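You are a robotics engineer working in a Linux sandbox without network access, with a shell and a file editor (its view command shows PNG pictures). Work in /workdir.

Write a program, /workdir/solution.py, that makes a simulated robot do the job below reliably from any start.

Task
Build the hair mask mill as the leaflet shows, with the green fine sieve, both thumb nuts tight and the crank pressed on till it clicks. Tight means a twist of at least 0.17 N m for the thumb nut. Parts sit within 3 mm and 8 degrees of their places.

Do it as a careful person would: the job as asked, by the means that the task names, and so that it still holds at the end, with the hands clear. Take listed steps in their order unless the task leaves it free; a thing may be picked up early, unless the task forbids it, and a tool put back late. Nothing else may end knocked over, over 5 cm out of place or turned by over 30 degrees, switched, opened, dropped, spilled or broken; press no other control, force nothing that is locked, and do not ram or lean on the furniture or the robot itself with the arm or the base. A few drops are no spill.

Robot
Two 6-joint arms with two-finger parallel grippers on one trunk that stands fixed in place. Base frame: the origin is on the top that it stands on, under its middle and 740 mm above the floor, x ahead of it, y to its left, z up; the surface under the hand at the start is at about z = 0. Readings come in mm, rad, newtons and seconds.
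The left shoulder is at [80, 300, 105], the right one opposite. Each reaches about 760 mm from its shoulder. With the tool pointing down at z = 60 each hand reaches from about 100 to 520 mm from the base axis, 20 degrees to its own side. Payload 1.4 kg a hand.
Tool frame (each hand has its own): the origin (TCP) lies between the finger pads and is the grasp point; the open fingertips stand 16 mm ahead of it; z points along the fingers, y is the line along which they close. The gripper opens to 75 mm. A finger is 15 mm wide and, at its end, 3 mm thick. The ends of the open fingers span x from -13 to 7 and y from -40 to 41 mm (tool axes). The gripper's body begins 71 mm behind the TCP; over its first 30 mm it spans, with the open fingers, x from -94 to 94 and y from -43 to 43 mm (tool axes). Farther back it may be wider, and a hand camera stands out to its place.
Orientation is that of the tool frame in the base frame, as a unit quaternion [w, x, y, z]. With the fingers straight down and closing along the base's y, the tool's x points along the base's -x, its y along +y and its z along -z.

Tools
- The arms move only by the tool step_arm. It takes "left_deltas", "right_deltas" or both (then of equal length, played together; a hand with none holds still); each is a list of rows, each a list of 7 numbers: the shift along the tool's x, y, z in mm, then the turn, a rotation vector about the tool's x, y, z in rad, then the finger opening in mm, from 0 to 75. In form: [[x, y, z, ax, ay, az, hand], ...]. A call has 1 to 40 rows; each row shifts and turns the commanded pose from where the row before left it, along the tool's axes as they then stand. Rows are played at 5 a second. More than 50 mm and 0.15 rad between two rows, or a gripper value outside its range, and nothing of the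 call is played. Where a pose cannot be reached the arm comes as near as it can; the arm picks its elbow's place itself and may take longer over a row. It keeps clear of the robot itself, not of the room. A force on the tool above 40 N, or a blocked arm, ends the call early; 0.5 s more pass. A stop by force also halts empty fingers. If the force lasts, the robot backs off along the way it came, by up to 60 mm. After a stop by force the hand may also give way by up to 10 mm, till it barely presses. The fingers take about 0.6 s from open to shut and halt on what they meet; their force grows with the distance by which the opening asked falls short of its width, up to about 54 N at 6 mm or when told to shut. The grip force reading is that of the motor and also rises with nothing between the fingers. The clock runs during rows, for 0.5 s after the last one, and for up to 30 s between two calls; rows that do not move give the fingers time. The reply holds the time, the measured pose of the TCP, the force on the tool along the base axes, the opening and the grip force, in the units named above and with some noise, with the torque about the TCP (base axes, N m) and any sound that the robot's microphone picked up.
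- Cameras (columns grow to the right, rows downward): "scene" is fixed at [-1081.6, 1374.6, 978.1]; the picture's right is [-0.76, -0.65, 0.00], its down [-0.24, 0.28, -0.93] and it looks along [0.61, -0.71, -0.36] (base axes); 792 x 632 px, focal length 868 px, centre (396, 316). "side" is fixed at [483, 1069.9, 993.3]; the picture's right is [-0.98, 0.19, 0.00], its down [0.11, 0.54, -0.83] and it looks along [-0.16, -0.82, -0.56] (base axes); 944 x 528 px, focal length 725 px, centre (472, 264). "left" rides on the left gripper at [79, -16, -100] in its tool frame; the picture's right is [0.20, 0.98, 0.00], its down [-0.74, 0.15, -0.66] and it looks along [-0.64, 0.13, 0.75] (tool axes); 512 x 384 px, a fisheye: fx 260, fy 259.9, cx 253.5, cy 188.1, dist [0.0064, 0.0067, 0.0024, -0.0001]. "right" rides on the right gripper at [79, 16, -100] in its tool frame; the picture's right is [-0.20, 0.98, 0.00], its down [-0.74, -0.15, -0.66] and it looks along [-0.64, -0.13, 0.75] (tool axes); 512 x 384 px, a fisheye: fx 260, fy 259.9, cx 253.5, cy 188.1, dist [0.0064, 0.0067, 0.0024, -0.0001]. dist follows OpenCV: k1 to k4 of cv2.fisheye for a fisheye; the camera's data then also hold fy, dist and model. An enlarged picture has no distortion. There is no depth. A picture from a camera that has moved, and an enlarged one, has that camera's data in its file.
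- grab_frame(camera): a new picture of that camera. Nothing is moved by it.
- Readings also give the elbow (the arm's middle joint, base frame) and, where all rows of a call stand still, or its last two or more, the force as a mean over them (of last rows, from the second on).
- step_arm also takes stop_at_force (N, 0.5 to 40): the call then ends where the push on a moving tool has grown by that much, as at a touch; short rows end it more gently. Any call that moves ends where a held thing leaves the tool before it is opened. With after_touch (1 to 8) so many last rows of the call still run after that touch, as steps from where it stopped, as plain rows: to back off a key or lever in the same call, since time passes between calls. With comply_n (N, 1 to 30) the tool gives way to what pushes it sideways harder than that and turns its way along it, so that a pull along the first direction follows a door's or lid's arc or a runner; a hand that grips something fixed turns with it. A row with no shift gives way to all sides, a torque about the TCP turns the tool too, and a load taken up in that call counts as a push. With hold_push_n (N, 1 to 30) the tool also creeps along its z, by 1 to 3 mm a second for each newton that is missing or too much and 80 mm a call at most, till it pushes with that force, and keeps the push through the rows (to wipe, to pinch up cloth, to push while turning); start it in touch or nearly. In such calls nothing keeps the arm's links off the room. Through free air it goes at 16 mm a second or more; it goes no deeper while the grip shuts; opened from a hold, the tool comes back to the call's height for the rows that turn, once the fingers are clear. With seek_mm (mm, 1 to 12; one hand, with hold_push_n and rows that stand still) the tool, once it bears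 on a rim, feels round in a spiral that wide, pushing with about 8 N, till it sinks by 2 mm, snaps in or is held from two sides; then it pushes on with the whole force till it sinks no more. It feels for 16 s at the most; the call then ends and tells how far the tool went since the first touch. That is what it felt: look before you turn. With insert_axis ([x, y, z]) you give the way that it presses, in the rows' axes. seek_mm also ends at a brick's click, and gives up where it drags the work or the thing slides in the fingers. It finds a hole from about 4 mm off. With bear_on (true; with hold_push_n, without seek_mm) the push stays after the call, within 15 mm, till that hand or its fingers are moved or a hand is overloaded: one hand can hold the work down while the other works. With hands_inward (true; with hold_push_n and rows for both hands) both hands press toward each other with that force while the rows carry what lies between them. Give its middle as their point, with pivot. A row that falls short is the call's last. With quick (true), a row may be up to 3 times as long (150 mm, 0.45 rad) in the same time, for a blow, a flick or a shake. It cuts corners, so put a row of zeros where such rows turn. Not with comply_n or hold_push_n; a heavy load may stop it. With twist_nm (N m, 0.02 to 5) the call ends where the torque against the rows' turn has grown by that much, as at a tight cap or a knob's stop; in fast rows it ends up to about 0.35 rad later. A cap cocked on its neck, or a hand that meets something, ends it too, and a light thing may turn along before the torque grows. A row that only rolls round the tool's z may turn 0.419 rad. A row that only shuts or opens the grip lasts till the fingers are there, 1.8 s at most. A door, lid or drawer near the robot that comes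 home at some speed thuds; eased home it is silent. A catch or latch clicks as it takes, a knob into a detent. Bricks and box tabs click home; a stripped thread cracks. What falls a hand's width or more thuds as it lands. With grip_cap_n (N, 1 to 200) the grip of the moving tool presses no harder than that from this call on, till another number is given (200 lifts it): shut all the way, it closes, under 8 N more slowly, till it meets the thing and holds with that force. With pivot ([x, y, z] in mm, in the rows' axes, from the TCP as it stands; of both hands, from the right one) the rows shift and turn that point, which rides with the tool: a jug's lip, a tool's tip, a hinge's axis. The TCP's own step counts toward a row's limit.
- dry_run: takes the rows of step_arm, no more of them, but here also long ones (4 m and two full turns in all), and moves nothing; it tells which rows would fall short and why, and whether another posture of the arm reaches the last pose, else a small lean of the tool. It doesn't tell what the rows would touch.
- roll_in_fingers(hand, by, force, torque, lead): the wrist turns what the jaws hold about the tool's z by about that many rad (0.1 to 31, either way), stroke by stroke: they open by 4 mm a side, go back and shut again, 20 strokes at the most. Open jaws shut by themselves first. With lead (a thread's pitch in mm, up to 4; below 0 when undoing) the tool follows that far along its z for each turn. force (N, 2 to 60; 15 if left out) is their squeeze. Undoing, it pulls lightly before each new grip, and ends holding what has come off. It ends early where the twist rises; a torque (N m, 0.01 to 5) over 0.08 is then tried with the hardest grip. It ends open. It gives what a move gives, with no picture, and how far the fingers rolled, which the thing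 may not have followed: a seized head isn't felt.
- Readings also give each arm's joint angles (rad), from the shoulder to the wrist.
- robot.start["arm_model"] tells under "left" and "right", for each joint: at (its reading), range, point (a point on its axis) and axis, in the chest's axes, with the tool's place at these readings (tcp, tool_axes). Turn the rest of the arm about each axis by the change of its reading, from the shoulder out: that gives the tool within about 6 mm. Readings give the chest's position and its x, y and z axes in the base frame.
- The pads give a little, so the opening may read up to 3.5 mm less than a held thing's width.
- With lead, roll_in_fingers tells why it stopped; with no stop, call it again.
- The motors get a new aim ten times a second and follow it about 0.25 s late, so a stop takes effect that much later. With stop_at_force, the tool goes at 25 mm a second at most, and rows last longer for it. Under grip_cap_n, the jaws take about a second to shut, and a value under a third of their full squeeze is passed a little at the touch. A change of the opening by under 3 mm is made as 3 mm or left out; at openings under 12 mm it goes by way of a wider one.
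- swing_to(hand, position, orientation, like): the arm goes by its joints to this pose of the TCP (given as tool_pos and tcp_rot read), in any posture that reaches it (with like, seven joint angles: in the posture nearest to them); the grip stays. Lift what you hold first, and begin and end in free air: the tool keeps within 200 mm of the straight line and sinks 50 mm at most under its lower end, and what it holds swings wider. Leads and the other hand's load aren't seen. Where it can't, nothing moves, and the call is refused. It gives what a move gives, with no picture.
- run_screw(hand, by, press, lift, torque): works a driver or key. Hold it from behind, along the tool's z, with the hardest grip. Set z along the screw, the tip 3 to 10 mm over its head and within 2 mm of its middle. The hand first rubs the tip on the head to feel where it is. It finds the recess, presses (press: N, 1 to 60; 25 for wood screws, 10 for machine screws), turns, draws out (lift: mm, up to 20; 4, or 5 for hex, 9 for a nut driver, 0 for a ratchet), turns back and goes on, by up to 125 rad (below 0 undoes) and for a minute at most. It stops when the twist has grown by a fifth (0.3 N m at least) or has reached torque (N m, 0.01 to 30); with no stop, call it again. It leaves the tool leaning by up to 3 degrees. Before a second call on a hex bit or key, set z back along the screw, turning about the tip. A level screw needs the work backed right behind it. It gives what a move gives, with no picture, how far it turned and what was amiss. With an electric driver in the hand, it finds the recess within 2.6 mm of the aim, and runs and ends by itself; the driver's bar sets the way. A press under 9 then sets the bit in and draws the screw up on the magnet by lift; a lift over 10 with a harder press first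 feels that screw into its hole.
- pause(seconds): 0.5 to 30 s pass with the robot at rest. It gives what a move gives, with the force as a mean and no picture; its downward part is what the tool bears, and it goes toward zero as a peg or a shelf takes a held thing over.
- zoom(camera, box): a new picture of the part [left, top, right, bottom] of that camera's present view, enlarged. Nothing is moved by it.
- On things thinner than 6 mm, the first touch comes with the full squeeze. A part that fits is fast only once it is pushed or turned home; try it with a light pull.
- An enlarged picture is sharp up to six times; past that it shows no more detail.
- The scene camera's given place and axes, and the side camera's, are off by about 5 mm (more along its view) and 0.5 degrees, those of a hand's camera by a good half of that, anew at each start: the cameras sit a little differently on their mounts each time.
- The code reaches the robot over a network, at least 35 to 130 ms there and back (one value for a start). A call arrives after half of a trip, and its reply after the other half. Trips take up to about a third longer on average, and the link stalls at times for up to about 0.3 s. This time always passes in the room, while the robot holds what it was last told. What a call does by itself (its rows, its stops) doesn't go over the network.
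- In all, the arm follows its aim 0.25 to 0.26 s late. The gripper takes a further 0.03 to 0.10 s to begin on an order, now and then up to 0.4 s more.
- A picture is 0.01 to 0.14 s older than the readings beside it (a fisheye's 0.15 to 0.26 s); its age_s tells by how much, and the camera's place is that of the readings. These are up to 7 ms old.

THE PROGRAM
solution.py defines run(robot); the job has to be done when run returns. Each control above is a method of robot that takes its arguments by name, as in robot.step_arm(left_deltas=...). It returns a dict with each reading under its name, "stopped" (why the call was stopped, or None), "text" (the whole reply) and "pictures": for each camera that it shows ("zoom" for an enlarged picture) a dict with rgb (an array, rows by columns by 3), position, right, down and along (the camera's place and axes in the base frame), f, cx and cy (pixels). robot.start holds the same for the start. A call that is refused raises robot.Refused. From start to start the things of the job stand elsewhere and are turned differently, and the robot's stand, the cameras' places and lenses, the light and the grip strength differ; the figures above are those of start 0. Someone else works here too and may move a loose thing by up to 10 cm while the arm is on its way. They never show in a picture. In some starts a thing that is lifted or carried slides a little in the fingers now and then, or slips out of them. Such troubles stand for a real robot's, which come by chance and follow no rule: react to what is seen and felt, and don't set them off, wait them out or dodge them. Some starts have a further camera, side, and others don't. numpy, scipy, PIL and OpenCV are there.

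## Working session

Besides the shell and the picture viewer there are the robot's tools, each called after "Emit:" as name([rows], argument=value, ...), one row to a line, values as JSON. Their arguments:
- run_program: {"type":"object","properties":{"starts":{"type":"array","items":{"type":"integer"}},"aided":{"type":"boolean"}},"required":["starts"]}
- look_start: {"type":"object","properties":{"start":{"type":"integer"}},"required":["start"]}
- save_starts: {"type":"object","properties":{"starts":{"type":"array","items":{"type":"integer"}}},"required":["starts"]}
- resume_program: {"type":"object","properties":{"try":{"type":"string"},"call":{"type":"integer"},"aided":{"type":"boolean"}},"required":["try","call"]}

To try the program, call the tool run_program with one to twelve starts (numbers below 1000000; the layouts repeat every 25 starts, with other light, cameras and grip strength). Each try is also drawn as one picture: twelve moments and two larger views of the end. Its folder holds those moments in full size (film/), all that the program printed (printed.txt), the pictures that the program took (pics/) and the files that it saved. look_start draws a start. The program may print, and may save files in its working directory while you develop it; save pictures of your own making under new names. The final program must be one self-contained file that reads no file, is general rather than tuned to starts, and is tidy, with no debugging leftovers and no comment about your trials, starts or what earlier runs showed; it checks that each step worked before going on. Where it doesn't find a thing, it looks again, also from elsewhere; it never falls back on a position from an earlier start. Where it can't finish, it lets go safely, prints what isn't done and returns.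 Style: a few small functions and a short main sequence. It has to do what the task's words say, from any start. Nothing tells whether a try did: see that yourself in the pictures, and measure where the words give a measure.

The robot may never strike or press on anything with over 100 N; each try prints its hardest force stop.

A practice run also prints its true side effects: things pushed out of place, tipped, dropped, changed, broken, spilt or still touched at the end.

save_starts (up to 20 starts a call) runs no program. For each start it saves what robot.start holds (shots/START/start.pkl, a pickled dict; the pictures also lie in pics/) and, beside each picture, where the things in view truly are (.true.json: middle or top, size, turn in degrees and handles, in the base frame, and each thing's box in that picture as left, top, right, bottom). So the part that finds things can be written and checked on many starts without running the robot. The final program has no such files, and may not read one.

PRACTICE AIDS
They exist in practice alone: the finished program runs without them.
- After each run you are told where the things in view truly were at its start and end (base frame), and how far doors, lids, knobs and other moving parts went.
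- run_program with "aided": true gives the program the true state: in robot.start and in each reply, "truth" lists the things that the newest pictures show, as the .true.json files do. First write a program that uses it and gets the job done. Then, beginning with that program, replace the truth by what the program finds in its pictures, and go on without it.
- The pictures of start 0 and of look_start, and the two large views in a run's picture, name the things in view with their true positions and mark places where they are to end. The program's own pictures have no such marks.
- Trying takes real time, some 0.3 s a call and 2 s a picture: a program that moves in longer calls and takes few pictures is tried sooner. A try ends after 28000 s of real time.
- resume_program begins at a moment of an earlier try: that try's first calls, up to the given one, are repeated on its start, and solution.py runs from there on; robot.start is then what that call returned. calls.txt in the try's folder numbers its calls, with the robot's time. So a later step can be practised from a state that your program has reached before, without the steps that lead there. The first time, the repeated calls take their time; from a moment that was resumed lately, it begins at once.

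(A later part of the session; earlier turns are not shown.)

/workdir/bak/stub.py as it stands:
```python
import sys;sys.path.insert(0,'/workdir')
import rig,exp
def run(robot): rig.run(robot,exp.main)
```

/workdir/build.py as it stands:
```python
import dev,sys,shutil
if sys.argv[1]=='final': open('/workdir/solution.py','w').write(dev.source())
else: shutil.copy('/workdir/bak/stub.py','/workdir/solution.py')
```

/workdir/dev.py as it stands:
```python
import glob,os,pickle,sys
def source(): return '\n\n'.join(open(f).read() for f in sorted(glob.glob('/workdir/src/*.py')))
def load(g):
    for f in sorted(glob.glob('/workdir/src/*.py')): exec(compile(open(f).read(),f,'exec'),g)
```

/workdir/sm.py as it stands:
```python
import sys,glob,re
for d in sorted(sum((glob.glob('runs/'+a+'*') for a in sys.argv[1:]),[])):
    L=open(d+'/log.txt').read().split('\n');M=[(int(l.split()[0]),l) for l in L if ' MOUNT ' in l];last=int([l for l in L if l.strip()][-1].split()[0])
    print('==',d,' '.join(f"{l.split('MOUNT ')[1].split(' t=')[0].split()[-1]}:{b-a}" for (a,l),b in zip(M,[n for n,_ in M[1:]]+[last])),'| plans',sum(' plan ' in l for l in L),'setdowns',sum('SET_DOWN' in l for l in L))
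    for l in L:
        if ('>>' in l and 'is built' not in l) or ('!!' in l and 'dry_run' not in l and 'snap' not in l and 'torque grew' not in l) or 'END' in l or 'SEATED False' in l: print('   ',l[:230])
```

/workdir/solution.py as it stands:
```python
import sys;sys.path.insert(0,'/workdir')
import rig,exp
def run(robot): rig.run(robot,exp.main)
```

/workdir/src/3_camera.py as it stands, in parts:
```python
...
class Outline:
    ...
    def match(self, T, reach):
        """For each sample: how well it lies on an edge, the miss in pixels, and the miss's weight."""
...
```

```bash
cd /workdir && grep -v "follow\|settle\|anchor\|route" runs/039_start210/log.txt | cut -c1-200 | head -70
```

```text
   0 resumed ['stopped', 'text', 't', 'left_tool_pos', 'left_tcp_rot', 'left_wrist_force', 'left_torque', 'left_gripper_width', 'left_grip_force', 'left_joint angles', 'left_elbow', 'right_tool_pos', 
 131 stand before [321.7  -4.6   0.1  -0.   -0.  -90. ]
 131 MOUNT fine sieve t=0 cpu=1 None None
 131  plan fine sieve left z[ 0.63 -0.13 -0.77] y[0.21 0.98 0.  ] at [194.  62.   0.] c1.1 -> left z[ 0.64 -0.   -0.77] y[ 0.  1. -0.] at [277.  55.  77.] c2.1 1.8s
 135  PICK fine sieve true [204.0, 63.0, 13.0] y107.0 t0
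 140   obs fine sieve True [0.63] 510 move [0.9 0.  0.3] [0.2 0.3 0.1] 0.1s
 143   obs fine sieve True [0.62] 508 move [0.4 0.1 0.5] [ 0.   0.1 -1. ] 0.1s
 146   grip 0 -> 6.6 35.5
 149   obs fine sieve True [0.62] 468 move [-0.2  0.7  1.4] [-0.1  0.1  0. ] 0.1s
 149  FIT_ON fine sieve true [203.0, 64.0, 28.0] y107.0 t1
 153   obs fine sieve True [0.68] 466 move [ 0.  -0.   0.2] [0.2 0.1 0. ] 0.1s
 153   obs MILL False [0.04, 0.06] 1302 move [0. 0. 0.] [0. 0. 0.] 2.6s
 153   find stand False   0.4s
 153  TROUBLE in fit_on the stand is not where it was
 153  >> Trying again: the stand is not where it was.
 153  RECOVER fine sieve true [286.0, 55.0, 153.0] y119.0 t0
 155   SET_DOWN fine sieve true [286.0, 55.0, 197.0] y119.0 t0
 159    obs fine sieve True [0.64] 468 move [-0. -0.  0.] [0. 0. 0.] 0.1s
 162    grip 25.6 -> 25.7 0.1
 163  SEARCH stand 
 170    obs stand True [0.56] 675 move [6.4 0.3 0.9] [ -0.1  -0.  -12.4] 0.3s
 170    obs stand True [0.57] 608 move [ 2.6 -3.2 -0.6] [ 0.1 -0.  -0. ] 0.2s
 170   find stand True [322.  -2.  -0.] true [331.0, -2.0, 70.0] y-90.0 t0 0.8s
 170  plan fine sieve right z[ 0.04  0.17 -0.98] y[-0.97  0.22  0.  ] at [195.  62.   0.] c0.1 -> right z[ 0.12  0.12 -0.98] y[-0.7   0.71  0.  ] at [323.  -2.  77.] c0.1 0.9s
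 175  PICK fine sieve true [203.0, 62.0, 13.0] y107.0 t0
 180   obs fine sieve True [0.7] 526 move [ 1.6 -1.4 -2.4] [-0.1  0.1  0.5] 0.1s
 183   obs fine sieve True [0.59, 0.59] 488 move [-0.3  0.1 -0.3] [-0.   0.1  0.9] 0.4s
 187   grip 0 -> 6.6 39.8
 190   obs fine sieve True [0.7] 414 move [-0.   0.7  0. ] [-0.1  0.1 -0. ] 0.1s
 190  FIT_ON fine sieve true [202.0, 60.0, 26.0] y107.0 t1
 194   obs fine sieve True [0.75] 416 move [-0.  0.  0.] [ 0.  -0.1 -0. ] 0.1s
 194   obs MILL True [0.55, 0.56] 1735 move [-3.4 -1.1 -1.5] [-0.  -0.3 -0.2] 2.7s
 194   obs stand True [0.61] 815 move [-0.4 -0.2 -0.2] [0.1 0.1 0. ] 0.2s
 194   obs cup True [0.66] 142 move [0.3 0.4 0.1] [-0.2 -0.1  0.8] 0.1s
 194   obs hopper True [0.59] 796 move [ 0.4 -0.1 -0.4] [-0.2 -0.2  0.3] 0.1s
 196   THREAD fine sieve true [332.0, -1.0, 104.0] y75.0 t1
 198    obs fine sieve True [0.7] 416 move [-0. -0. -0.] [-0.  0.  0.] 0.1s
 198    obs MILL True [0.55] 1192 move [ 1.   0.5 -1.1] [0.  0.1 0.1] 0.3s
 198    obs stand True [0.59] 605 move [ 0.   0.  -0.1] [ 0.  -0.   0.1] 0.2s
 198    obs cup True [0.75] 150 move [ 0.3 -0.  -0.5] [-0.2  0.3 -0.4] 0.1s
 198    obs hopper True [0.5] 475 move [0.2 0.1 0. ] [-0.   0.   0.1] 0.1s
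 203    obs fine sieve True [0.7] 394 move [ 0.  0. -0.] [-0.   0.1  0. ] 0.1s
 203    obs MILL True [0.57] 1233 move [-1.  -0.4  0.1] [-0.  -0.1 -0.1] 0.3s
 203    obs stand True [0.59] 640 move [-0.2 -0.  -0.1] [ 0. -0.  0.] 0.2s
 203    obs cup True [0.81] 146 move [ 0.   0.1 -0.3] [ 0.  -0.  -0.1] 0.1s
 203    obs hopper True [0.51] 464 move [-0.   0.   0.1] [-0.1 -0.   0. ] 0.1s
 203    rel fine sieve [ 1.3 -1.7 16.5 -0.6 -0.6  0. ] true [329.0, -1.0, 106.0] y72.0 t1
 206    obs fine sieve True [0.71] 246 move [-0. -0.  0.] [-0.   0.1 -0. ] 0.1s
 206    obs MILL True [0.59] 1241 move [-0.1 -0.4  0.2] [-0.  -0.1 -0. ] 0.3s
 206    obs stand True [0.6] 681 move [-0.  -0.1 -0.1] [ 0. -0.  0.] 0.2s
 206    obs cup True [0.84] 143 move [ 0.   0.  -0.2] [-0.  -0.  -0.2] 0.1s
 206    obs hopper True [0.5] 431 move [ 0.1 -0.1  0. ] [-0.1 -0.  -0. ] 0.1s
 206    rel fine sieve [ 1.4 -1.4  6.4  0.2 -1.8 -0. ] true [329.0, -1.0, 96.0] y72.0 t2
 206  LOWER_HOME fine sieve true [329.0, -1.0, 96.0] y72.0 t2
 206   rel fine sieve [ 1.4 -1.4  6.4  0.2 -1.8 -0. ] true [329.0, -1.0, 96.0] y72.0 t2
 206   rel fine sieve [ 1.4 -1.4  6.4  0.2 -1.8 -0. ] true [329.0, -1.0, 96.0] y72.0 t2
 207   rel fine sieve [ 0.8 -0.8  1.  -0.1  0.1 -0. ] true [330.0, -2.0, 90.0] y75.0 t0
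 207   rel fine sieve [ 0.8 -0.8  1.  -0.1  0.1 -0. ] true [330.0, -2.0, 90.0] y75.0 t0
 209   grip 25.6 -> 25.7 0.0
 212    obs MILL True [0.56] 1239 move [ 0.  -0.2 -0.2] [-0.  -0.  -0.1] 0.3s
 212    obs stand True [0.58] 621 move [-0.  -0.1 -0.2] [-0.  0.  0.] 0.2s
 212    obs cup True [0.83] 146 move [ 0.   0.  -0.2] [-0.  0. -0.] 0.1s
 212    obs hopper True [0.5] 497 move [ 0.1  0.  -0.1] [-0.1 -0.  -0. ] 0.1s
 212    obs fine sieve True [0.65, 0.65] 348 move [ 0.3 -0.1  0.2] [-0.1  0.2 -0. ] 0.5s
 212   SEATED True
 212   rel fine sieve [ 0.1 -0.3 -0.  -0.1  0.2  0. ] true [330.0, -2.0, 90.0] y75.0 t0
 212 stand after [321.4  -3.9  -0.    0.1  -0.1 -90.4]
 212 calls 212 pics 28 t 333 wall 184 cpu 21
```

```bash
cd /workdir && echo '{"skip":0,"keep":0}' > cfg.json; ./r build.py stub
```

```text
(no output)
```

Emit:
run_program(starts=[218,220,223,236,232,237], aided=true)

```text
start 218: the program ran to its end; ended at 1239 s after 818 calls; force stops 0; side effects: none; picture: runs/040_start218/film.png
truly, at the start (base frame, mm): catch cup middle [393.0, -245.0, 29.0], turned 171.0 degrees; mill hopper middle [408.0, -379.0, 23.0], turned -39.0 degrees; fine sieve middle [446.0, -3.0, 13.0], turned -50.0 degrees; bridge bar middle [179.0, 66.0, 5.0], turned 158.0 degrees; spacer ring middle [191.0, -496.0, 5.0], turned -67.0 degrees; thumb nut middle [374.0, 86.0, 7.0], turned -72.0 degrees; thumb nut middle [426.0, -151.0, 7.0], turned 85.0 degrees; crank middle [192.0, -90.0, 10.0], turned -71.0 degrees; red comb row middle [411.0, 297.0, 21.0], turned -90.0 degrees; yellow comb row middle [411.0, 261.0, 21.0], turned -90.0 degrees; blue comb row middle [411.0, 333.0, 21.0], turned -90.0 degrees; green comb row middle [411.0, 369.0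, 21.0], turned -90.0 degrees; thumb screw middle [396.0, 198.0, 16.0], turned -90.0 degrees; brush back middle [291.0, 312.0, 16.0], turned -90.0 degrees; coarse sieve middle [266.0, -252.0, 13.0], turned -90.0 degrees; mill stand middle [331.0, -102.0, 70.0], turned -90.0 degrees
truly, at the end (base frame, mm): catch cup middle [331.0, -102.0, 43.0], turned -119.0 degrees; mill hopper middle [331.0, -103.0, 97.0], turned 90.0 degrees; fine sieve middle [332.0, -103.0, 90.0], turned -71.0 degrees; mill paddle middle [329.0, -102.0, 116.0], turned -90.0 degrees; bridge bar middle [332.0, -103.0, 125.0], turned 90.0 degrees; spacer ring middle [332.0, -102.0, 134.0], turned 14.0 degrees; thumb nut middle [331.0, -42.0, 137.0], turned -63.0 degrees; thumb nut middle [331.0, -162.0, 137.0], turned 64.0 degrees; crank middle [332.0, -120.0, 159.0], turned -89.0 degrees; brush back middle [291.0, 312.0, 16.0], turned -90.0 degrees; coarse sieve middle [266.0, -252.0, 13.0], turned -90.0 degrees; red comb row middle [411.0, 297.0, 21.0], turned -90.0 degrees; thumb screw middle [396.0, 198.0, 16.0], turned -90.0 degrees; blue comb row middle [411.0, 333.0, 21.0], turned -90.0 degrees; yellow comb row middle [411.0, 261.0, 21.0], turned -90.0 degrees; green comb row middle [411.0, 369.0, 21.0], turned -90.0 degrees
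 818 >> The mill is built.
 818 calls 818 pics 250 t 1239 wall 2087 cpu 193

start 220: the program ran to its end; ended at 1320 s after 872 calls; force stops 0; side effects: none; picture: runs/040_start220/film.png
truly, at the start (base frame, mm): catch cup middle [366.0, -259.0, 29.0], turned -154.0 degrees; mill hopper middle [382.0, -490.0, 23.0], turned 142.0 degrees; fine sieve middle [178.0, -70.0, 13.0], turned 114.0 degrees; mill paddle middle [96.0, -443.0, 36.0], turned -26.0 degrees; bridge bar middle [462.0, 13.0, 5.0], turned 5.0 degrees; spacer ring middle [177.0, -327.0, 5.0], turned 89.0 degrees; thumb nut middle [142.0, 2.0, 7.0], turned -81.0 degrees; thumb nut middle [130.0, -153.0, 7.0], turned 90.0 degrees; crank middle [317.0, 111.0, 10.0], turned 33.0 degrees; red comb row middle [411.0, 297.0, 21.0], turned -90.0 degrees; yellow comb row middle [411.0, 261.0, 21.0], turned -90.0 degrees; blue comb row middle [411.0, 333.0, 21.0], turned -90.0 degrees; green comb row middle [411.0, 369.0, 21.0], turned -90.0 degrees; thumb screw middle [396.0, 198.0, 16.0], turned -90.0 degrees; brush back middle [291.0, 312.0, 16.0], turned -90.0 degrees; coarse sieve middle [266.0, -252.0, 13.0], turned -90.0 degrees
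truly, at the end (base frame, mm): catch cup middle [330.0, -103.0, 43.0], turned -93.0 degrees; mill hopper middle [330.0, -103.0, 97.0], turned -90.0 degrees; fine sieve middle [330.0, -103.0, 90.0], turned 76.0 degrees; mill paddle middle [333.0, -101.0, 116.0], turned 144.0 degrees; bridge bar middle [330.0, -103.0, 125.0], turned -90.0 degrees; spacer ring middle [331.0, -104.0, 134.0], turned -80.0 degrees; thumb nut middle [331.0, -42.0, 137.0], turned 169.0 degrees; thumb nut middle [330.0, -162.0, 137.0], turned 68.0 degrees; crank middle [331.0, -120.0, 159.0], turned -90.0 degrees; brush back middle [291.0, 312.0, 16.0], turned -90.0 degrees; coarse sieve middle [266.0, -252.0, 13.0], turned -90.0 degrees; red comb row middle [411.0, 297.0, 21.0], turned -90.0 degrees; thumb screw middle [396.0, 198.0, 16.0], turned -90.0 degrees; blue comb row middle [411.0, 333.0, 21.0], turned -90.0 degrees; yellow comb row middle [411.0, 261.0, 21.0], turned -90.0 degrees; green comb row middle [411.0, 369.0, 21.0], turned -90.0 degrees
 872 >> The mill is built.
 872 calls 872 pics 280 t 1320 wall 2316 cpu 208

start 223: the program ran to its end; ended at 1294 s after 821 calls; force stops 0; side effects: none; picture: runs/040_start223/film.png
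truly, at the start (base frame, mm): catch cup middle [384.0, -105.0, 29.0], turned -46.0 degrees; mill hopper middle [381.0, -298.0, 23.0], turned 177.0 degrees; fine sieve middle [171.0, -37.0, 13.0], turned 169.0 degrees; mill paddle middle [279.0, -187.0, 36.0], turned -94.0 degrees; bridge bar middle [467.0, 48.0, 5.0], turned -60.0 degrees; spacer ring middle [144.0, -122.0, 5.0], turned -86.0 degrees; thumb nut middle [239.0, 66.0, 7.0], turned 114.0 degrees; thumb nut middle [168.0, 174.0, 7.0], turned -7.0 degrees; crank middle [474.0, 212.0, 10.0], turned 89.0 degrees; thumb screw middle [396.0, 348.0, 16.0], turned -90.0 degrees; yellow comb row middle [411.0, 411.0, 21.0], turned -90.0 degrees; red comb row middle [411.0, 447.0, 21.0], turned -90.0 degrees; blue comb row middle [411.0, 483.0, 21.0], turned -90.0 degrees; brush back middle [291.0, 462.0, 16.0], turned -90.0 degrees; green comb row middle [411.0, 519.0, 21.0], turned -90.0 degrees; coarse sieve middle [266.0, -102.0, 13.0], turned -90.0 degrees
truly, at the end (base frame, mm): catch cup middle [332.0, 49.0, 43.0], turned 15.0 degrees; mill hopper middle [332.0, 49.0, 97.0], turned -91.0 degrees; fine sieve middle [332.0, 48.0, 90.0], turned -166.0 degrees; mill paddle middle [329.0, 48.0, 116.0], turned -92.0 degrees; bridge bar middle [332.0, 47.0, 125.0], turned -91.0 degrees; spacer ring middle [332.0, 47.0, 134.0], turned 0.0 degrees; thumb nut middle [332.0, 108.0, 137.0], turned 65.0 degrees; thumb nut middle [331.0, -12.0, 137.0], turned -105.0 degrees; crank middle [332.0, 30.0, 159.0], turned -90.0 degrees; thumb screw middle [396.0, 348.0, 16.0], turned -90.0 degrees; brush back middle [291.0, 462.0, 16.0], turned -90.0 degrees; yellow comb row middle [411.0, 411.0, 21.0], turned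 -90.0 degrees; coarse sieve middle [266.0, -102.0, 13.0], turned -90.0 degrees; red comb row middle [411.0, 447.0, 21.0], turned -90.0 degrees; blue comb row middle [411.0, 483.0, 21.0], turned -90.0 degrees; mill stand middle [332.0, 48.0, 70.0], turned -91.0 degrees
  51  >> Trying again: the cup is not where it was.
 821 >> The mill is built.
 821 calls 821 pics 256 t 1294 wall 2182 cpu 209

start 236: the program ran to its end; ended at 714 s after 417 calls; force stops 0; side effects: none; picture: runs/040_start236/film.png
truly, at the start (base frame, mm): catch cup middle [425.0, -405.0, 29.0], turned -35.0 degrees; mill hopper middle [205.0, -86.0, 23.0], turned 88.0 degrees; fine sieve middle [302.0, 90.0, 13.0], turned 179.0 degrees; mill paddle middle [199.0, -392.0, 36.0], turned -10.0 degrees; bridge bar middle [435.0, -44.0, 5.0], turned 98.0 degrees; spacer ring middle [410.0, -277.0, 5.0], turned 99.0 degrees; thumb nut middle [355.0, -266.0, 7.0], turned 165.0 degrees; thumb nut middle [390.0, 123.0, 7.0], turned 164.0 degrees; crank middle [545.0, 79.0, 10.0], turned -119.0 degrees; red comb row middle [411.0, 297.0, 21.0], turned -90.0 degrees; yellow comb row middle [411.0, 261.0, 21.0], turned -90.0 degrees; blue comb row middle [411.0, 333.0, 21.0], turned -90.0 degrees; green comb row middle [411.0, 369.0, 21.0], turned -90.0 degrees; thumb screw middle [396.0, 198.0, 16.0], turned -90.0 degrees; brush back middle [291.0, 312.0, 16.0], turned -90.0 degrees; coarse sieve middle [266.0, -252.0, 13.0], turned -90.0 degrees
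truly, at the end (base frame, mm): catch cup middle [330.0, -103.0, 43.0], turned 49.0 degrees; mill hopper middle [330.0, -102.0, 97.0], turned 90.0 degrees; fine sieve middle [329.0, -102.0, 90.0], turned 149.0 degrees; mill paddle middle [331.0, -106.0, 116.0], turned 30.0 degrees; bridge bar middle [372.0, -91.0, 19.0], turned 109.0 degrees; spacer ring middle [410.0, -277.0, 5.0], turned 99.0 degrees; thumb nut middle [355.0, -266.0, 7.0], turned 165.0 degrees; thumb nut middle [390.0, 123.0, 7.0], turned 164.0 degrees; crank middle [545.0, 79.0, 10.0], turned -119.0 degrees; brush back middle [291.0, 312.0, 16.0], turned -90.0 degrees; coarse sieve middle [266.0, -252.0, 13.0], turned -90.0 degrees; thumb screw middle [396.0, 198.0, 16.0], turned -90.0 degrees; red comb row middle [411.0, 297.0, 21.0], turned -90.0 degrees; blue comb row middle [411.0, 333.0, 21.0], turned -90.0 degrees; yellow comb row middle [411.0, 261.0, 21.0], turned -90.0 degrees; green comb row middle [411.0, 369.0, 21.0], turned -90.0 degrees
 225  >> Trying again: the left arm was stopped: stopped in row 7 (left hand): the held thing left the tool; the commanded pose is now the measured one.
 291  >> Trying again: the bridge bar was not found.
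 353  >> Trying again: the bridge bar was not found.
 415 >> Stopped: the bridge bar was not found.
 417 >> Not done: bridge bar, thumb nut, thumb nut, spacer ring, crank.
 417 calls 417 pics 128 t 714 wall 870 cpu 87

start 232: the program ran to its end; ended at 1244 s after 859 calls; force stops 0; side effects: none; picture: runs/040_start232/film.png
truly, at the start (base frame, mm): catch cup middle [157.0, 3.0, 29.0], turned -150.0 degrees; mill hopper middle [461.0, -352.0, 23.0], turned -83.0 degrees; fine sieve middle [227.0, -303.0, 13.0], turned -98.0 degrees; mill paddle middle [349.0, -429.0, 36.0], turned -53.0 degrees; bridge bar middle [453.0, 62.0, 5.0], turned -132.0 degrees; spacer ring middle [281.0, -371.0, 5.0], turned -90.0 degrees; thumb nut middle [355.0, 133.0, 7.0], turned -7.0 degrees; thumb nut middle [427.0, 216.0, 7.0], turned 64.0 degrees; crank middle [449.0, -78.0, 10.0], turned -91.0 degrees; thumb screw middle [396.0, 298.0, 16.0], turned -90.0 degrees; yellow comb row middle [411.0, 361.0, 21.0], turned -90.0 degrees; red comb row middle [411.0, 397.0, 21.0], turned -90.0 degrees; blue comb row middle [411.0, 433.0, 21.0], turned -90.0 degrees; brush back middle [291.0, 412.0, 16.0], turned -90.0 degrees; green comb row middle [411.0, 469.0, 21.0], turned -90.0 degrees; coarse sieve middle [266.0, -152.0, 13.0], turned -90.0 degrees
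truly, at the end (base frame, mm): catch cup middle [331.0, -1.0, 43.0], turned -148.0 degrees; mill hopper middle [332.0, -2.0, 97.0], turned 89.0 degrees; fine sieve middle [332.0, -2.0, 90.0], turned -16.0 degrees; mill paddle middle [333.0, -4.0, 116.0], turned 32.0 degrees; bridge bar middle [331.0, -2.0, 125.0], turned 89.0 degrees; spacer ring middle [331.0, -1.0, 134.0], turned -55.0 degrees; thumb nut middle [332.0, 59.0, 137.0], turned -66.0 degrees; thumb nut middle [330.0, -61.0, 137.0], turned 0.0 degrees; crank middle [331.0, -19.0, 159.0], turned -91.0 degrees; brush back middle [291.0, 412.0, 16.0], turned -90.0 degrees; thumb screw middle [396.0, 298.0, 16.0], turned -90.0 degrees; coarse sieve middle [266.0, -152.0, 13.0], turned -90.0 degrees; yellow comb row middle [411.0, 361.0, 21.0], turned -90.0 degrees; red comb row middle [411.0, 397.0, 21.0], turned -90.0 degrees; blue comb row middle [411.0, 433.0, 21.0], turned -90.0 degrees; green comb row middle [411.0, 469.0, 21.0], turned -90.0 degrees
 859 >> The mill is built.
 859 calls 859 pics 260 t 1244 wall 2097 cpu 193

start 237: the program ran to its end; ended at 1348 s after 842 calls; force stops 0; side effects: none; picture: runs/040_start237/film.png
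truly, at the start (base frame, mm): catch cup middle [236.0, -353.0, 29.0], turned 83.0 degrees; mill hopper middle [344.0, -197.0, 23.0], turned -17.0 degrees; fine sieve middle [126.0, -75.0, 13.0], turned -5.0 degrees; mill paddle middle [105.0, -172.0, 36.0], turned -171.0 degrees; bridge bar middle [225.0, 230.0, 5.0], turned 143.0 degrees; spacer ring middle [303.0, -343.0, 5.0], turned -136.0 degrees; thumb nut middle [428.0, 56.0, 7.0], turned -124.0 degrees; thumb nut middle [121.0, 35.0, 7.0], turned -78.0 degrees; crank middle [358.0, 232.0, 10.0], turned 168.0 degrees; thumb screw middle [346.0, 348.0, 16.0], turned -90.0 degrees; yellow comb row middle [361.0, 411.0, 21.0], turned -90.0 degrees; red comb row middle [361.0, 447.0, 21.0], turned -90.0 degrees; blue comb row middle [361.0, 483.0, 21.0], turned -90.0 degrees; leaflet middle [566.0, -119.0, 133.0], turned -91.0 degrees; green comb row middle [361.0, 519.0, 21.0], turned -90.0 degrees; brush back middle [241.0, 462.0, 16.0], turned -90.0 degrees
truly, at the end (base frame, mm): catch cup middle [282.0, 48.0, 43.0], turned -141.0 degrees; mill hopper middle [281.0, 49.0, 97.0], turned 90.0 degrees; fine sieve middle [282.0, 49.0, 90.0], turned 26.0 degrees; mill paddle middle [279.0, 49.0, 116.0], turned -91.0 degrees; bridge bar middle [282.0, 48.0, 125.0], turned 90.0 degrees; spacer ring middle [282.0, 48.0, 134.0], turned -127.0 degrees; thumb nut middle [281.0, 109.0, 137.0], turned -37.0 degrees; thumb nut middle [282.0, -11.0, 137.0], turned -130.0 degrees; crank middle [282.0, 31.0, 159.0], turned -89.0 degrees; thumb screw middle [347.0, 348.0, 16.0], turned -91.0 degrees; yellow comb row middle [361.0, 411.0, 21.0], turned -90.0 degrees; brush back middle [241.0, 462.0, 16.0], turned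 -90.0 degrees; red comb row middle [361.0, 447.0, 21.0], turned -90.0 degrees; blue comb row middle [361.0, 483.0, 21.0], turned -90.0 degrees; coarse sieve middle [216.0, -102.0, 13.0], turned -90.0 degrees; mill stand middle [281.0, 49.0, 70.0], turned -90.0 degrees
 842 >> The mill is built.
 842 calls 842 pics 260 t 1348 wall 2244 cpu 195
```

```bash
cd /workdir && ./r sm.py 040 && awk '$1>=195 && $1<=245' runs/040_start236/log.txt | cut -c1-260
```

```text
== runs/040_start218 cup:36 hopper:44 sieve:46 paddle:70 bar:68 nut:217 nut:191 ring:37 crank:65 | plans 11 setdowns 2
== runs/040_start220 cup:36 hopper:37 sieve:33 paddle:41 bar:157 nut:220 nut:197 ring:39 crank:68 | plans 10 setdowns 1
== runs/040_start223 cup:54 hopper:39 sieve:40 paddle:48 bar:45 nut:177 nut:237 ring:37 crank:100 | plans 12 setdowns 2
      51  >> Trying again: the cup is not where it was.
== runs/040_start232 cup:36 hopper:56 sieve:37 paddle:43 bar:75 nut:202 nut:242 ring:33 crank:91 | plans 12 setdowns 3
== runs/040_start236 cup:36 hopper:38 sieve:40 paddle:43 bar:216 | plans 5 setdowns 0
     224      !! step_arm ['heard: thud', 'stopped in row 7 (left hand): the held thing left the tool; the commanded pose is now the measured one'] ['heard', 'stopped in row 7 (left hand)']
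     225  >> Trying again: the left arm was stopped: stopped in row 7 (left hand): the held thing left the tool; the commanded pose is now the measured one.
     291  >> Trying again: the bridge bar was not found.
     353  >> Trying again: the bridge bar was not found.
     415 >> Stopped: the bridge bar was not found.
     417 >> Not done: bridge bar, thumb nut, thumb nut, spacer ring, crank.
== runs/040_start237 cup:51 hopper:38 sieve:39 paddle:69 bar:73 nut:178 nut:233 ring:41 crank:76 | plans 13 setdowns 3
 195    obs paddle True [0.46] 378 move [ 0.   0.  -0.2] [ 0.3  0.1 -0. ] 0.1s
 195    obs MILL True [0.51, 0.51] 1155 move [0.1 0.1 0.1] [0. 0. 0.] 3.0s
 195    obs stand True [0.59] 469 move [-0.  0. -0.] [ 0. -0.  0.] 0.2s
 195    obs cup True [0.79] 76 move [ 0.   0.2 -0.1] [-0.  -0.1  0.3] 0.1s
 195    obs hopper True [0.51] 443 move [ 0.   0.1 -0.2] [ 0. -0. -0.] 0.1s
 195    obs fine sieve False [0.28] 179 move [0. 0. 0.] [0. 0. 0.] 0.1s
 195    rel paddle [-1.  -0.6 16.  -1.7  0.8  0.1] true [334.0, -103.0, 130.0] y30.0 t4
 195  LOWER_HOME paddle true [334.0, -103.0, 130.0] y30.0 t4
 195   rel paddle [-1.  -0.6 16.  -1.7  0.8  0.1] true [334.0, -103.0, 130.0] y30.0 t4
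 195   rel paddle [-1.  -0.6 16.  -1.7  0.8  0.1] true [334.0, -103.0, 130.0] y30.0 t4
 196   follow right [ 0.65  0.28  1.53  1.21  0.08 -0.45] err [-0.2 -0.3 -0.3  0.8  0.1 -0.2] F [6.3, 2.8, 4.9] T [0.04, 0.1, 0.04]
 196   rel paddle [-0.1 -3.   2.5 -0.2  0.1  0. ] true [331.0, -105.0, 117.0] y30.0 t2
 196   rel paddle [-0.1 -3.   2.5 -0.2  0.1  0. ] true [331.0, -105.0, 117.0] y30.0 t2
 198   grip 34 -> 33.8 0.0
 199   follow right [ 0.64  0.32  1.2   1.5   0.08 -0.45] err [-0.  -0.5 -0.1  0.1  0.  -0. ] F [-7.2, -5.5, -5.9] T [0.06, -0.06, -0.05]
 201    obs MILL True [0.5] 1206 move [-0.1 -0.4 -0.1] [-0. -0.  0.] 0.4s
 201    obs stand True [0.57] 432 move [-0.  -0.  -0.1] [-0. -0.  0.] 0.2s
 201    obs cup True [0.69] 49 move [0.  0.1 0.1] [ 0. -0.  0.] 0.1s
 201    obs hopper True [0.55] 482 move [-0.1  0.2 -0.4] [-0.  -0.1 -0. ] 0.1s
 201    obs fine sieve False [0.32] 218 move [0. 0. 0.] [0. 0. 0.] 0.1s
 201    obs paddle True [0.34, 0.36] 410 move [ 0.6 -1.1 -1.6] [-0.1 -0.2  0.6] 0.5s
 201   SEATED True
 201   rel paddle [ 0.1 -2.  -0.  -0.1 -0.2  0.6] true [331.0, -106.0, 116.0] y30.0 t0
 201 MOUNT bridge bar t=310 cpu=64 ([331.0, -106.0, 116.0], 30.0) ([331.0, -102.0, 70.0], -90.0)
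 201  plan bridge bar left z[ 0.07 -0.5  -0.87] y[0.99 0.14 0.  ] at [435. -45.  -0.] c0.6 -> left z[-0.   -0.5  -0.87] y[ 1. -0.  0.] at [ 331. -104.  120.] c0.9 0.3s
 202  route 3 0.1s
 204   anchor right [ 0.1 -0.1  0.2 -0.1 -0.   0.2] 
 204  follow right [ 0.  -0.6  1.4  1.4  0.   0. ] err [-1.  -1.   0.5 -0.   0.6 -0.7] F [0.3, -0.1, 5.0] T [-0.02, 0.12, 0.12]
 206  PICK bridge bar true [435.0, -44.0, 5.0] y98.0 t0
 207   route 3 0.1s
 209    anchor left [-0.1 -0.   0.  -0.2  0.  -0. ] 
 209   follow left [-0.68  0.73  1.2   0.83 -0.34  0.68] err [-0.3 -0.4 -0.5 -0.4  0.1  0.1] F [-3.3, 3.3, 1.1] T [0.12, 0.09, 0.08]
 211   obs bridge bar True [0.84] 573 move [-1.3  2.4 -1.3] [-0.3  0.3 -0.3] 0.1s
 212   follow left [-0.68  0.73  1.25  0.77 -0.34  0.68] err [-0.  -0.2  0.4 -0.3  0.1 -0.1] F [1.6, -1.1, 3.2] T [0.1, 0.05, 0.05]
 214   obs bridge bar True [0.75, 0.75] 578 move [ 1.2  0.6 -0.8] [-0.2  0.1  0.1] 0.4s
 215   follow left [-0.67  0.73  1.27  0.75 -0.34  0.68] err [-0.1 -0.2 -0.5  0.5  0.1 -0.1] F [-0.1, 0.1, 3.5] T [0.04, 0.12, 0.03]
 217   settle 3.96 -> 0.70 in 2
 219   grip 0 -> 23.2 31.4
 220   follow left [-0.68  0.72  1.21  0.82 -0.33  0.68] err [-0.   0.8 -0.   0.3  0.  -0. ] F [-4.0, 2.9, -3.5] T [-0.08, -0.06, -0.03]
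 222   obs bridge bar True [0.75] 388 move [-0.3  1.5  0.4] [ 0.3  0.1 -0.3] 0.1s
 222  FIT_ON bridge bar true [433.0, -42.0, 17.0] y98.0 t1
 223   route 3 0.6s
 224      !! step_arm ['heard: thud', 'stopped in row 7 (left hand): the held thing left the tool; the commanded pose is now the measured one'] ['heard', 'stopped in row 7 (left hand)']
 225      anchor left [ 6.  -0.  10.6 -8.8  0.1  1.2] 
 225     TROUBLE in send the left arm was stopped: stopped in row 7 (left hand): the held thing left the tool; the commanded pose is now the measured one
 225  >> Trying again: the left arm was stopped: stopped in row 7 (left hand): the held thing left the tool; the commanded pose is now the measured one.
 225  RECOVER bridge bar true [372.0, -91.0, 19.0] y109.0 t0
 227   grip 42 -> 42.3 0.1
 228   follow left [-0.72  0.64  0.78  1.19 -0.3   0.63] err [-0.   0.2 -0.3  0.1  0.   0. ] F [-10.4, 8.6, -7.9] T [-0.09, -0.09, -0.02]
 228  SEARCH bridge bar 
 229   route 3 0.9s
 231    anchor left [ 0.   0.  -0.  -0.  -0.1  0. ] 
 231   follow left [-0.71 -0.02  1.78  0.41 -0.46 -1.89] err [-0.2  0.7  0.   0.1  0.1  0. ] F [4.9, -4.8, 3.5] T [0.15, -0.02, 0.05]
 233   route 3 0.5s
 234   follow left [-0.82  0.1   1.07  1.3  -0.45 -1.46] err [ 0.2  0.2  0.4 -0.7  0.3 -0.1] F [-5.3, 4.7, -9.0] T [-0.12, 0.01, 0.04]
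 235   find bridge bar False   0.0s
 236   route 3 0.5s
 237   follow left [ 0.05 -0.24  1.72  1.37 -0.66 -0.82] err [-0.4  0.   0.2 -0.1  0.4 -0.1] F [4.3, -1.5, 3.8] T [0.08, -0.03, 0.1]
 239   route 3 0.5s
 241    anchor left [ 0.  -0.   0.1 -0.   0.  -0.1] 
 241   follow left [ 0.14 -0.06  1.73  1.24 -0.58 -1.93] err [-0.   0.7 -0.3  0.1  0.   0.2] F [2.2, 0.4, 4.6] T [-0.08, 0.03, -0.1]
 242   find bridge bar False   0.1s
 243   route 3 0.1s
 244   follow left [ 0.  -0.6  1.4  1.4  0.   0. ] err [ 0.2 -0.3 -0.4 -0.1 -0.4  0.1] F [2.6, -0.3, -3.1] T [-0.1, -0.11, -0.02]
 245   route 3 0.1s
```

View /workdir/runs/040_start236/film.png

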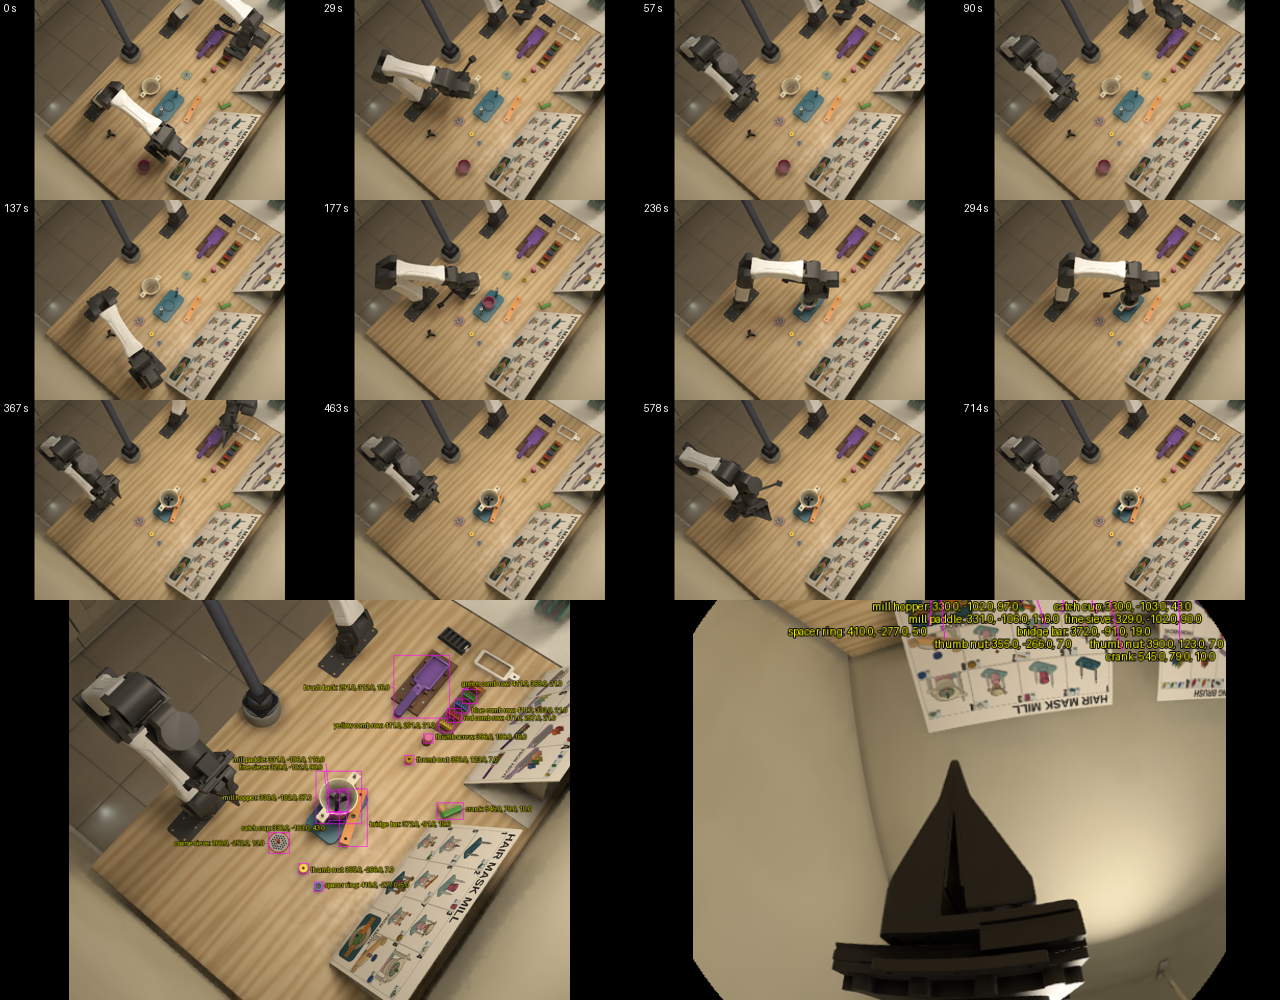

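```bash
cd /workdir && grep -l "left the tool\|slipped\|thud" runs/*/log.txt runs/*/printed.txt 2>/dev/null; echo; cat > slides.py <<'EOF'
import glob,re,numpy as np
tot=0
for f in sorted(glob.glob('runs/*/log.txt')):
    held=None;out=[];n=0;mv=[]
    for l in open(f):
        r=re.match(r' *(\d+) +(PICK|FIT_ON|SET_DOWN|LOWER_HOME|MOUNT|THREAD|RECOVER) ([a-z ]+?) (true|t=|$)',l)
        if r:
            if r[2] in('FIT_ON','SET_DOWN'): held=r[3].strip();n+=1;first=True
            elif r[2] in('MOUNT','PICK','LOWER_HOME'): held=None
            if r[2]=='PICK': pk=r[3].strip();cnt=0
        r=re.match(r' *(\d+) +obs ([a-z ]+) (True|False) (\[.*?\]) \d+ move \[(.*?)\] \[(.*?)\]',l)
        if r and held and r[2]==held:
            d=np.array(r[5].split(),float);a=np.array(r[6].split(),float)
            if first and (np.linalg.norm(d)>1.5 or np.linalg.norm(a)>2 or r[3]=='False'): out.append((r[1],held,r[3],d.tolist(),a.tolist()))
            first=False
        if 'not where' in l or 'no longer' in l:
            if '>>' in l: mv.append(l.split('again:')[-1].strip()[:20])
    tot+=n
    if n: print(f[5:-8],n,out,mv)
print(tot)
EOF
./r slides.py
```

```text
runs/027_start100/log.txt
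runs/032_start201/log.txt
runs/034_start202/log.txt
runs/040_start236/log.txt
runs/027_start100/printed.txt
runs/031_start201/printed.txt
runs/032_start201/printed.txt
runs/034_start202/printed.txt
runs/040_start236/printed.txt

015_start14 1 [] []
015_start22 3 [] []
017_start14 3 [] []
017_start22 5 [] []
018_start22 2 [] []
023_start22 4 [] []
026_start103 12 [] []
026_start105 14 [] []
026_start109 21 [] ['the stand is not whe']
027_start100 11 [] ['the hopper is not wh']
027_start112 14 [('362', 'paddle', 'True', [-0.2, -2.4, -0.1], [0.0, -0.1, 1.2]), ('633', 'crank', 'True', [-0.7, 0.4, 1.9], [-0.3, 2.5, 2.6]), ('664', 'crank', 'True', [-0.5, -2.6, 1.8], [0.1, 7.4, -0.5])] []
029_start122 10 [('422', 'thumb nut', 'True', [-0.4, -3.0, 1.0], [-2.6, 2.1, 0.3]), ('697', 'crank', 'True', [0.5, -0.2, -0.8], [0.5, 8.3, 4.2])] ['the crank is not whe']
029_start124 3 [] []
030_start115 12 [('191', 'paddle', 'True', [-0.1, -2.0, 0.3], [-2.9, -0.6, 2.4])] []
030_start119 11 [] []
030_start121 10 [('57', 'cup', 'True', [-0.9, 0.9, 0.0], [-4.0, -0.5, -0.2]), ('91', 'hopper', 'True', [0.1, -1.7, 0.8], [0.3, -2.5, 0.1]), ('162', 'paddle', 'True', [-0.1, -2.4, -1.5], [-1.1, 0.6, 1.5]), ('257', 'thumb nut', 'True', [-0.1, -0.6, 4.2], [-4.7, 0.7, 0.2])] []
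030_start124 11 [] []
032_start201 11 [] ['the thumb nut is not']
032_start215 10 [] []
034_start202 13 [('66', 'cup', 'True', [-0.3, 0.2, 0.1], [-0.0, 0.1, -2.0]), ('124', 'hopper', 'True', [-0.3, -2.4, 2.1], [-0.1, -2.3, -0.1]), ('199', 'paddle', 'True', [-0.2, -2.6, -0.9], [-0.5, 2.5, 1.9]), ('1337', 'crank', 'True', [-0.1, 1.7, -1.7], [0.2, 3.8, -0.1])] []
034_start213 10 [] []
037_start204 11 [('100', 'hopper', 'True', [0.2, -1.9, 4.2], [0.2, -3.9, -0.1]), ('195', 'paddle', 'True', [-0.3, -3.7, -0.8], [-1.8, 1.0, 1.5])] []
037_start206 11 [('64', 'cup', 'True', [-0.3, -1.5, -1.1], [3.8, 2.0, 0.4]), ('845', 'crank', 'True', [-0.1, -4.0, 0.7], [-0.2, 6.9, 0.1])] ['the spacer ring is n']
038_start207 12 [] []
038_start208 11 [] []
038_start210 11 [] []
038_start211 10 [] []
038_start214 12 [] ['the thumb nut is not']
038_start217 11 [] []
039_start210 3 [] ['the stand is not whe']
040_start218 11 [] []
040_start220 10 [] []
040_start223 11 [] ['the cup is not where']
040_start232 12 [] []
040_start236 5 [] []
040_start237 12 [] []
344
```

```bash
cd /workdir && for r in 027_start100 032_start201 034_start202; do echo == $r; grep -n -B6 -A8 "left the tool\|slipped\|thud" runs/$r/log.txt | grep -v "obs \|route\|anchor" | cut -c1-230 | head -30; done; cat runs/031_start201/printed.txt
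```

```text
== 027_start100
348- 210     !! step_arm ['head pan, tilt: [-0.41, 1.087]'] ['head pan, tilt']
349- 210   follow right [ 0.29  0.72  1.35  1.28 -0.21 -0.92] err [ 0.1 -0.3  0.4 -0.2  0.1  0.1] F [-0.1, 0.9, 2.9]
350- 210   settle 0.99 -> 0.99 in 0
351- 211     !! step_arm ['head pan, tilt: [-0.41, 1.087]'] ['head pan, tilt']
352- 212     !! step_arm ['head pan, tilt: [-0.41, 1.087]'] ['head pan, tilt']
353- 212   grip 0 -> 23.5 30.7
354: 213     !! step_arm ['head pan, tilt: [-0.41, 1.087]', 'stopped in row 5 (right hand): the held thing left the tool; the commanded pose is now the measured one'] ['head pan, tilt', 'stopped in row 5 (right hand)']
355- 214     !! swing_to ['head pan, tilt: [-0.41, 1.087]'] ['head pan, tilt']
356: 214    TROUBLE in send the right arm was stopped: stopped in row 5 (right hand): the held thing left the tool; the commanded pose is now the measured one
357: 214  >> Trying again: the right arm was stopped: stopped in row 5 (right hand): the held thing left the tool; the commanded pose is now the measured one.
358- 214  RECOVER bridge bar true [429.0, -259.0, 5.0] y-104.0 t0
359- 215     !! step_arm ['head pan, tilt: [-0.41, 1.087]'] ['head pan, tilt']
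360- 216     !! step_arm ['head pan, tilt: [-0.41, 1.087]'] ['head pan, tilt']
361- 216   grip 42 -> 42.0 0.0
362- 217     !! step_arm ['head pan, tilt: [-0.41, 1.087]'] ['head pan, tilt']
363- 217   follow right [ 0.29  0.68  1.2   1.47 -0.21 -0.92] err [-0.   0.7  0.5 -0.3  0.1 -0.1] F [0.1, 0.2, -4.0]
364- 217  SEARCH bridge bar 
== 032_start201
80-  86   settle 0.60 -> 0.60 in 0
81-  88   grip 0 -> 21.6 31.6
82-  89   follow right [ 0.07  0.06  1.97  0.91 -0.2   0.52] err [ 0.1  0.9  0.1  0.3 -0.1  0. ] F [-0.4, -0.4, -4.9] T [0.01, -0.03, 0.05]
84-  91  FIT_ON hopper true [408.0, -320.0, 36.0] y153.0 t1
86:  93     !! step_arm ['stopped in row 5 (right hand): the held thing left the tool; the commanded pose is now the measured one'] ['stopped in row 5 (right hand)']
87:  94    TROUBLE in send the right arm was stopped: stopped in row 5 (right hand): the held thing left the tool; the commanded pose is now the measured one
88:  94  >> Trying again: the right arm was stopped: stopped in row 5 (right hand): the held thing left the tool; the commanded pose is now the measured one.
89-  94  RECOVER hopper true [403.0, -305.0, 23.0] y154.0 t0
90-  96   grip 40 -> 40.0 0.0
91-  97   follow right [ 0.1  -0.05  1.74  1.13 -0.16  0.46] err [ 0.2 -0.1  0.3 -0.7  0.   0.1] F [-5.6, -1.9, -4.7] T [0.02, -0.06, 0.02]
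92-  97  SEARCH hopper 
94-  99   follow right [ 0.38 -0.18  1.92  1.39 -0.81 -1.7 ] err [-0.1  0.   0.  -0.2  0.4 -0. ] F [4.2, 1.4, 2.3] T [0.19, -0.05, -0.04]
96- 103   follow right [-0.14 -0.06  1.73  1.24  0.58  1.93] err [ 0.1  0.3 -0.4 -0.1 -0.6 -0.3] F [-4.5, 2.2, -3.0] T [-0.16, 0.11, 0.05]
--
671- 490  rel thumb nut [ 0.2 -0.3  0.8  0.2 -0.6  0. ] true [332.0, 59.0, 137.0] y46.0 t0
672- 492  grip 0 -> 21.6 44.6
673: 493    !! step_arm ['stopped in row 15 (left hand): the held thing left the tool; the commanded pose is now the measured one'] ['stopped in row 15 (left hand)']
674: 494   TROUBLE in send the left arm was stopped: stopped in row 15 (left hand): the held thing left the tool; the commanded pose is now the measured one
675- 496  grip 33 -> 33.0 0.1
676- 497  follow left [-0.69  0.35  1.22  1.51 -0.07  0.46] err [ 0.3  0.   1.2 -0.1  0.  -0.1] F [0.2, -1.2, -2.8] T [-0.1, -0.04, -0.04]
677: 497 >> Trying again: the left arm was stopped: stopped in row 15 (left hand): the held thing left the tool; the commanded pose is now the measured one.
678- 497 FASTEN thumb nut true [331.0, 59.0, 137.0] y8.0 t0
679- 497  stroke left 10.0 140.0 0.3s
681- 499  follow left [-0.66  0.34  1.2   1.5   0.14 -1.23] err [ 0.7 -0.3  0.6 -0.4 -0.5 -0.9] F [-5.5, 4.1, -3.7] T [-0.09, 0.01, -0.04]
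== 034_start202
35-  45   follow right [ 0.42  0.25  1.81  0.57 -0.18  0.35] err [ 0.1  0.  -0.2  0.2  0.1 -0.1] F [-0.1, -1.3, 4.3] T [-0.07, 0.14, 0.07]
37-  48   follow right [ 0.42  0.26  1.82  0.55 -0.18  0.35] err [-0.2  0.  -0.1  0.1 -0.   0. ] F [0.8, -0.4, 3.2] T [-0.04, 0.16, 0.1]
38-  48   settle 1.42 -> 1.42 in 0
39-  50   grip 0 -> 57.2 19.0
40:  51     !! step_arm ['stopped in row 5 (right hand): the held thing left the tool; the commanded pose is now the measured one'] ['stopped in row 5 (right hand)']
41:  52    TROUBLE in send the right arm was stopped: stopped in row 5 (right hand): the held thing left the tool; the commanded pose is now the measured one
42:  52  >> Trying again: the right arm was stopped: stopped in row 5 (right hand): the held thing left the tool; the commanded pose is now the measured one.
43-  52  RECOVER cup true [452.0, -152.0, 29.0] y-73.0 t0
44-  53   follow right [ 0.42  0.23  1.66  0.75 -0.18  0.35] err [ 0.   1.2  0.1 -0.1  0.   0. ] F [0.4, -0.2, -4.1] T [0.03, -0.11, 0.01]
45-  53   SET_DOWN cup true [452.0, -152.0, 29.0] y-73.0 t0
47-  55    follow right [ 0.41  0.24  1.74  0.65 -0.17  0.35] err [ 0.2 -0.   0.  -0.1  0.1  0.1] F [0.7, 0.2, 4.1] T [-0.02, 0.09, -0.07]
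48:  57   TROUBLE in set_down the cup has slipped out of the fingers
49:  57  >> Trying again: the cup has slipped out of the fingers.
50-  57  RECOVER cup true [452.0, -152.0, 29.0] y-73.0 t0
51-  59   grip 75 -> 74.9 0.0
52-  60   follow right [ 0.42  0.23  1.58  0.82 -0.17  0.35] err [ 0.1  0.6  0.4 -0.3 -0.  -0.1] F [0.7, -0.8, -3.9] T [0.07, -0.07, 0.04]
53-  60  SEARCH cup 
55-  62   follow right [-0.14 -0.06  1.73  1.24  0.58  1.93] err [ 0.5 -0.1  0.3  0.3 -0.8  0.2] F [3.3, 0.3, 1.8] T [-0.18, -0.12, 0.06]
57-  65   follow right [-0.05 -0.24  1.72  1.37  0.66  0.82] err [-0.1 -0.2 -0.3 -0.1 -0.4  0.4] F [0.8, -1.8, -2.7] T [-0.07, -0.05, -0.11]
Trying again: the thumb nut does not run down.
Trying again: the fingers missed the thumb nut.
Stopped: the right arm was stopped: stopped in row 20 (right hand): the held thing left the tool; the commanded pose is now the measured one.
Not done: thumb nut, thumb nut, spacer ring, crank.
```

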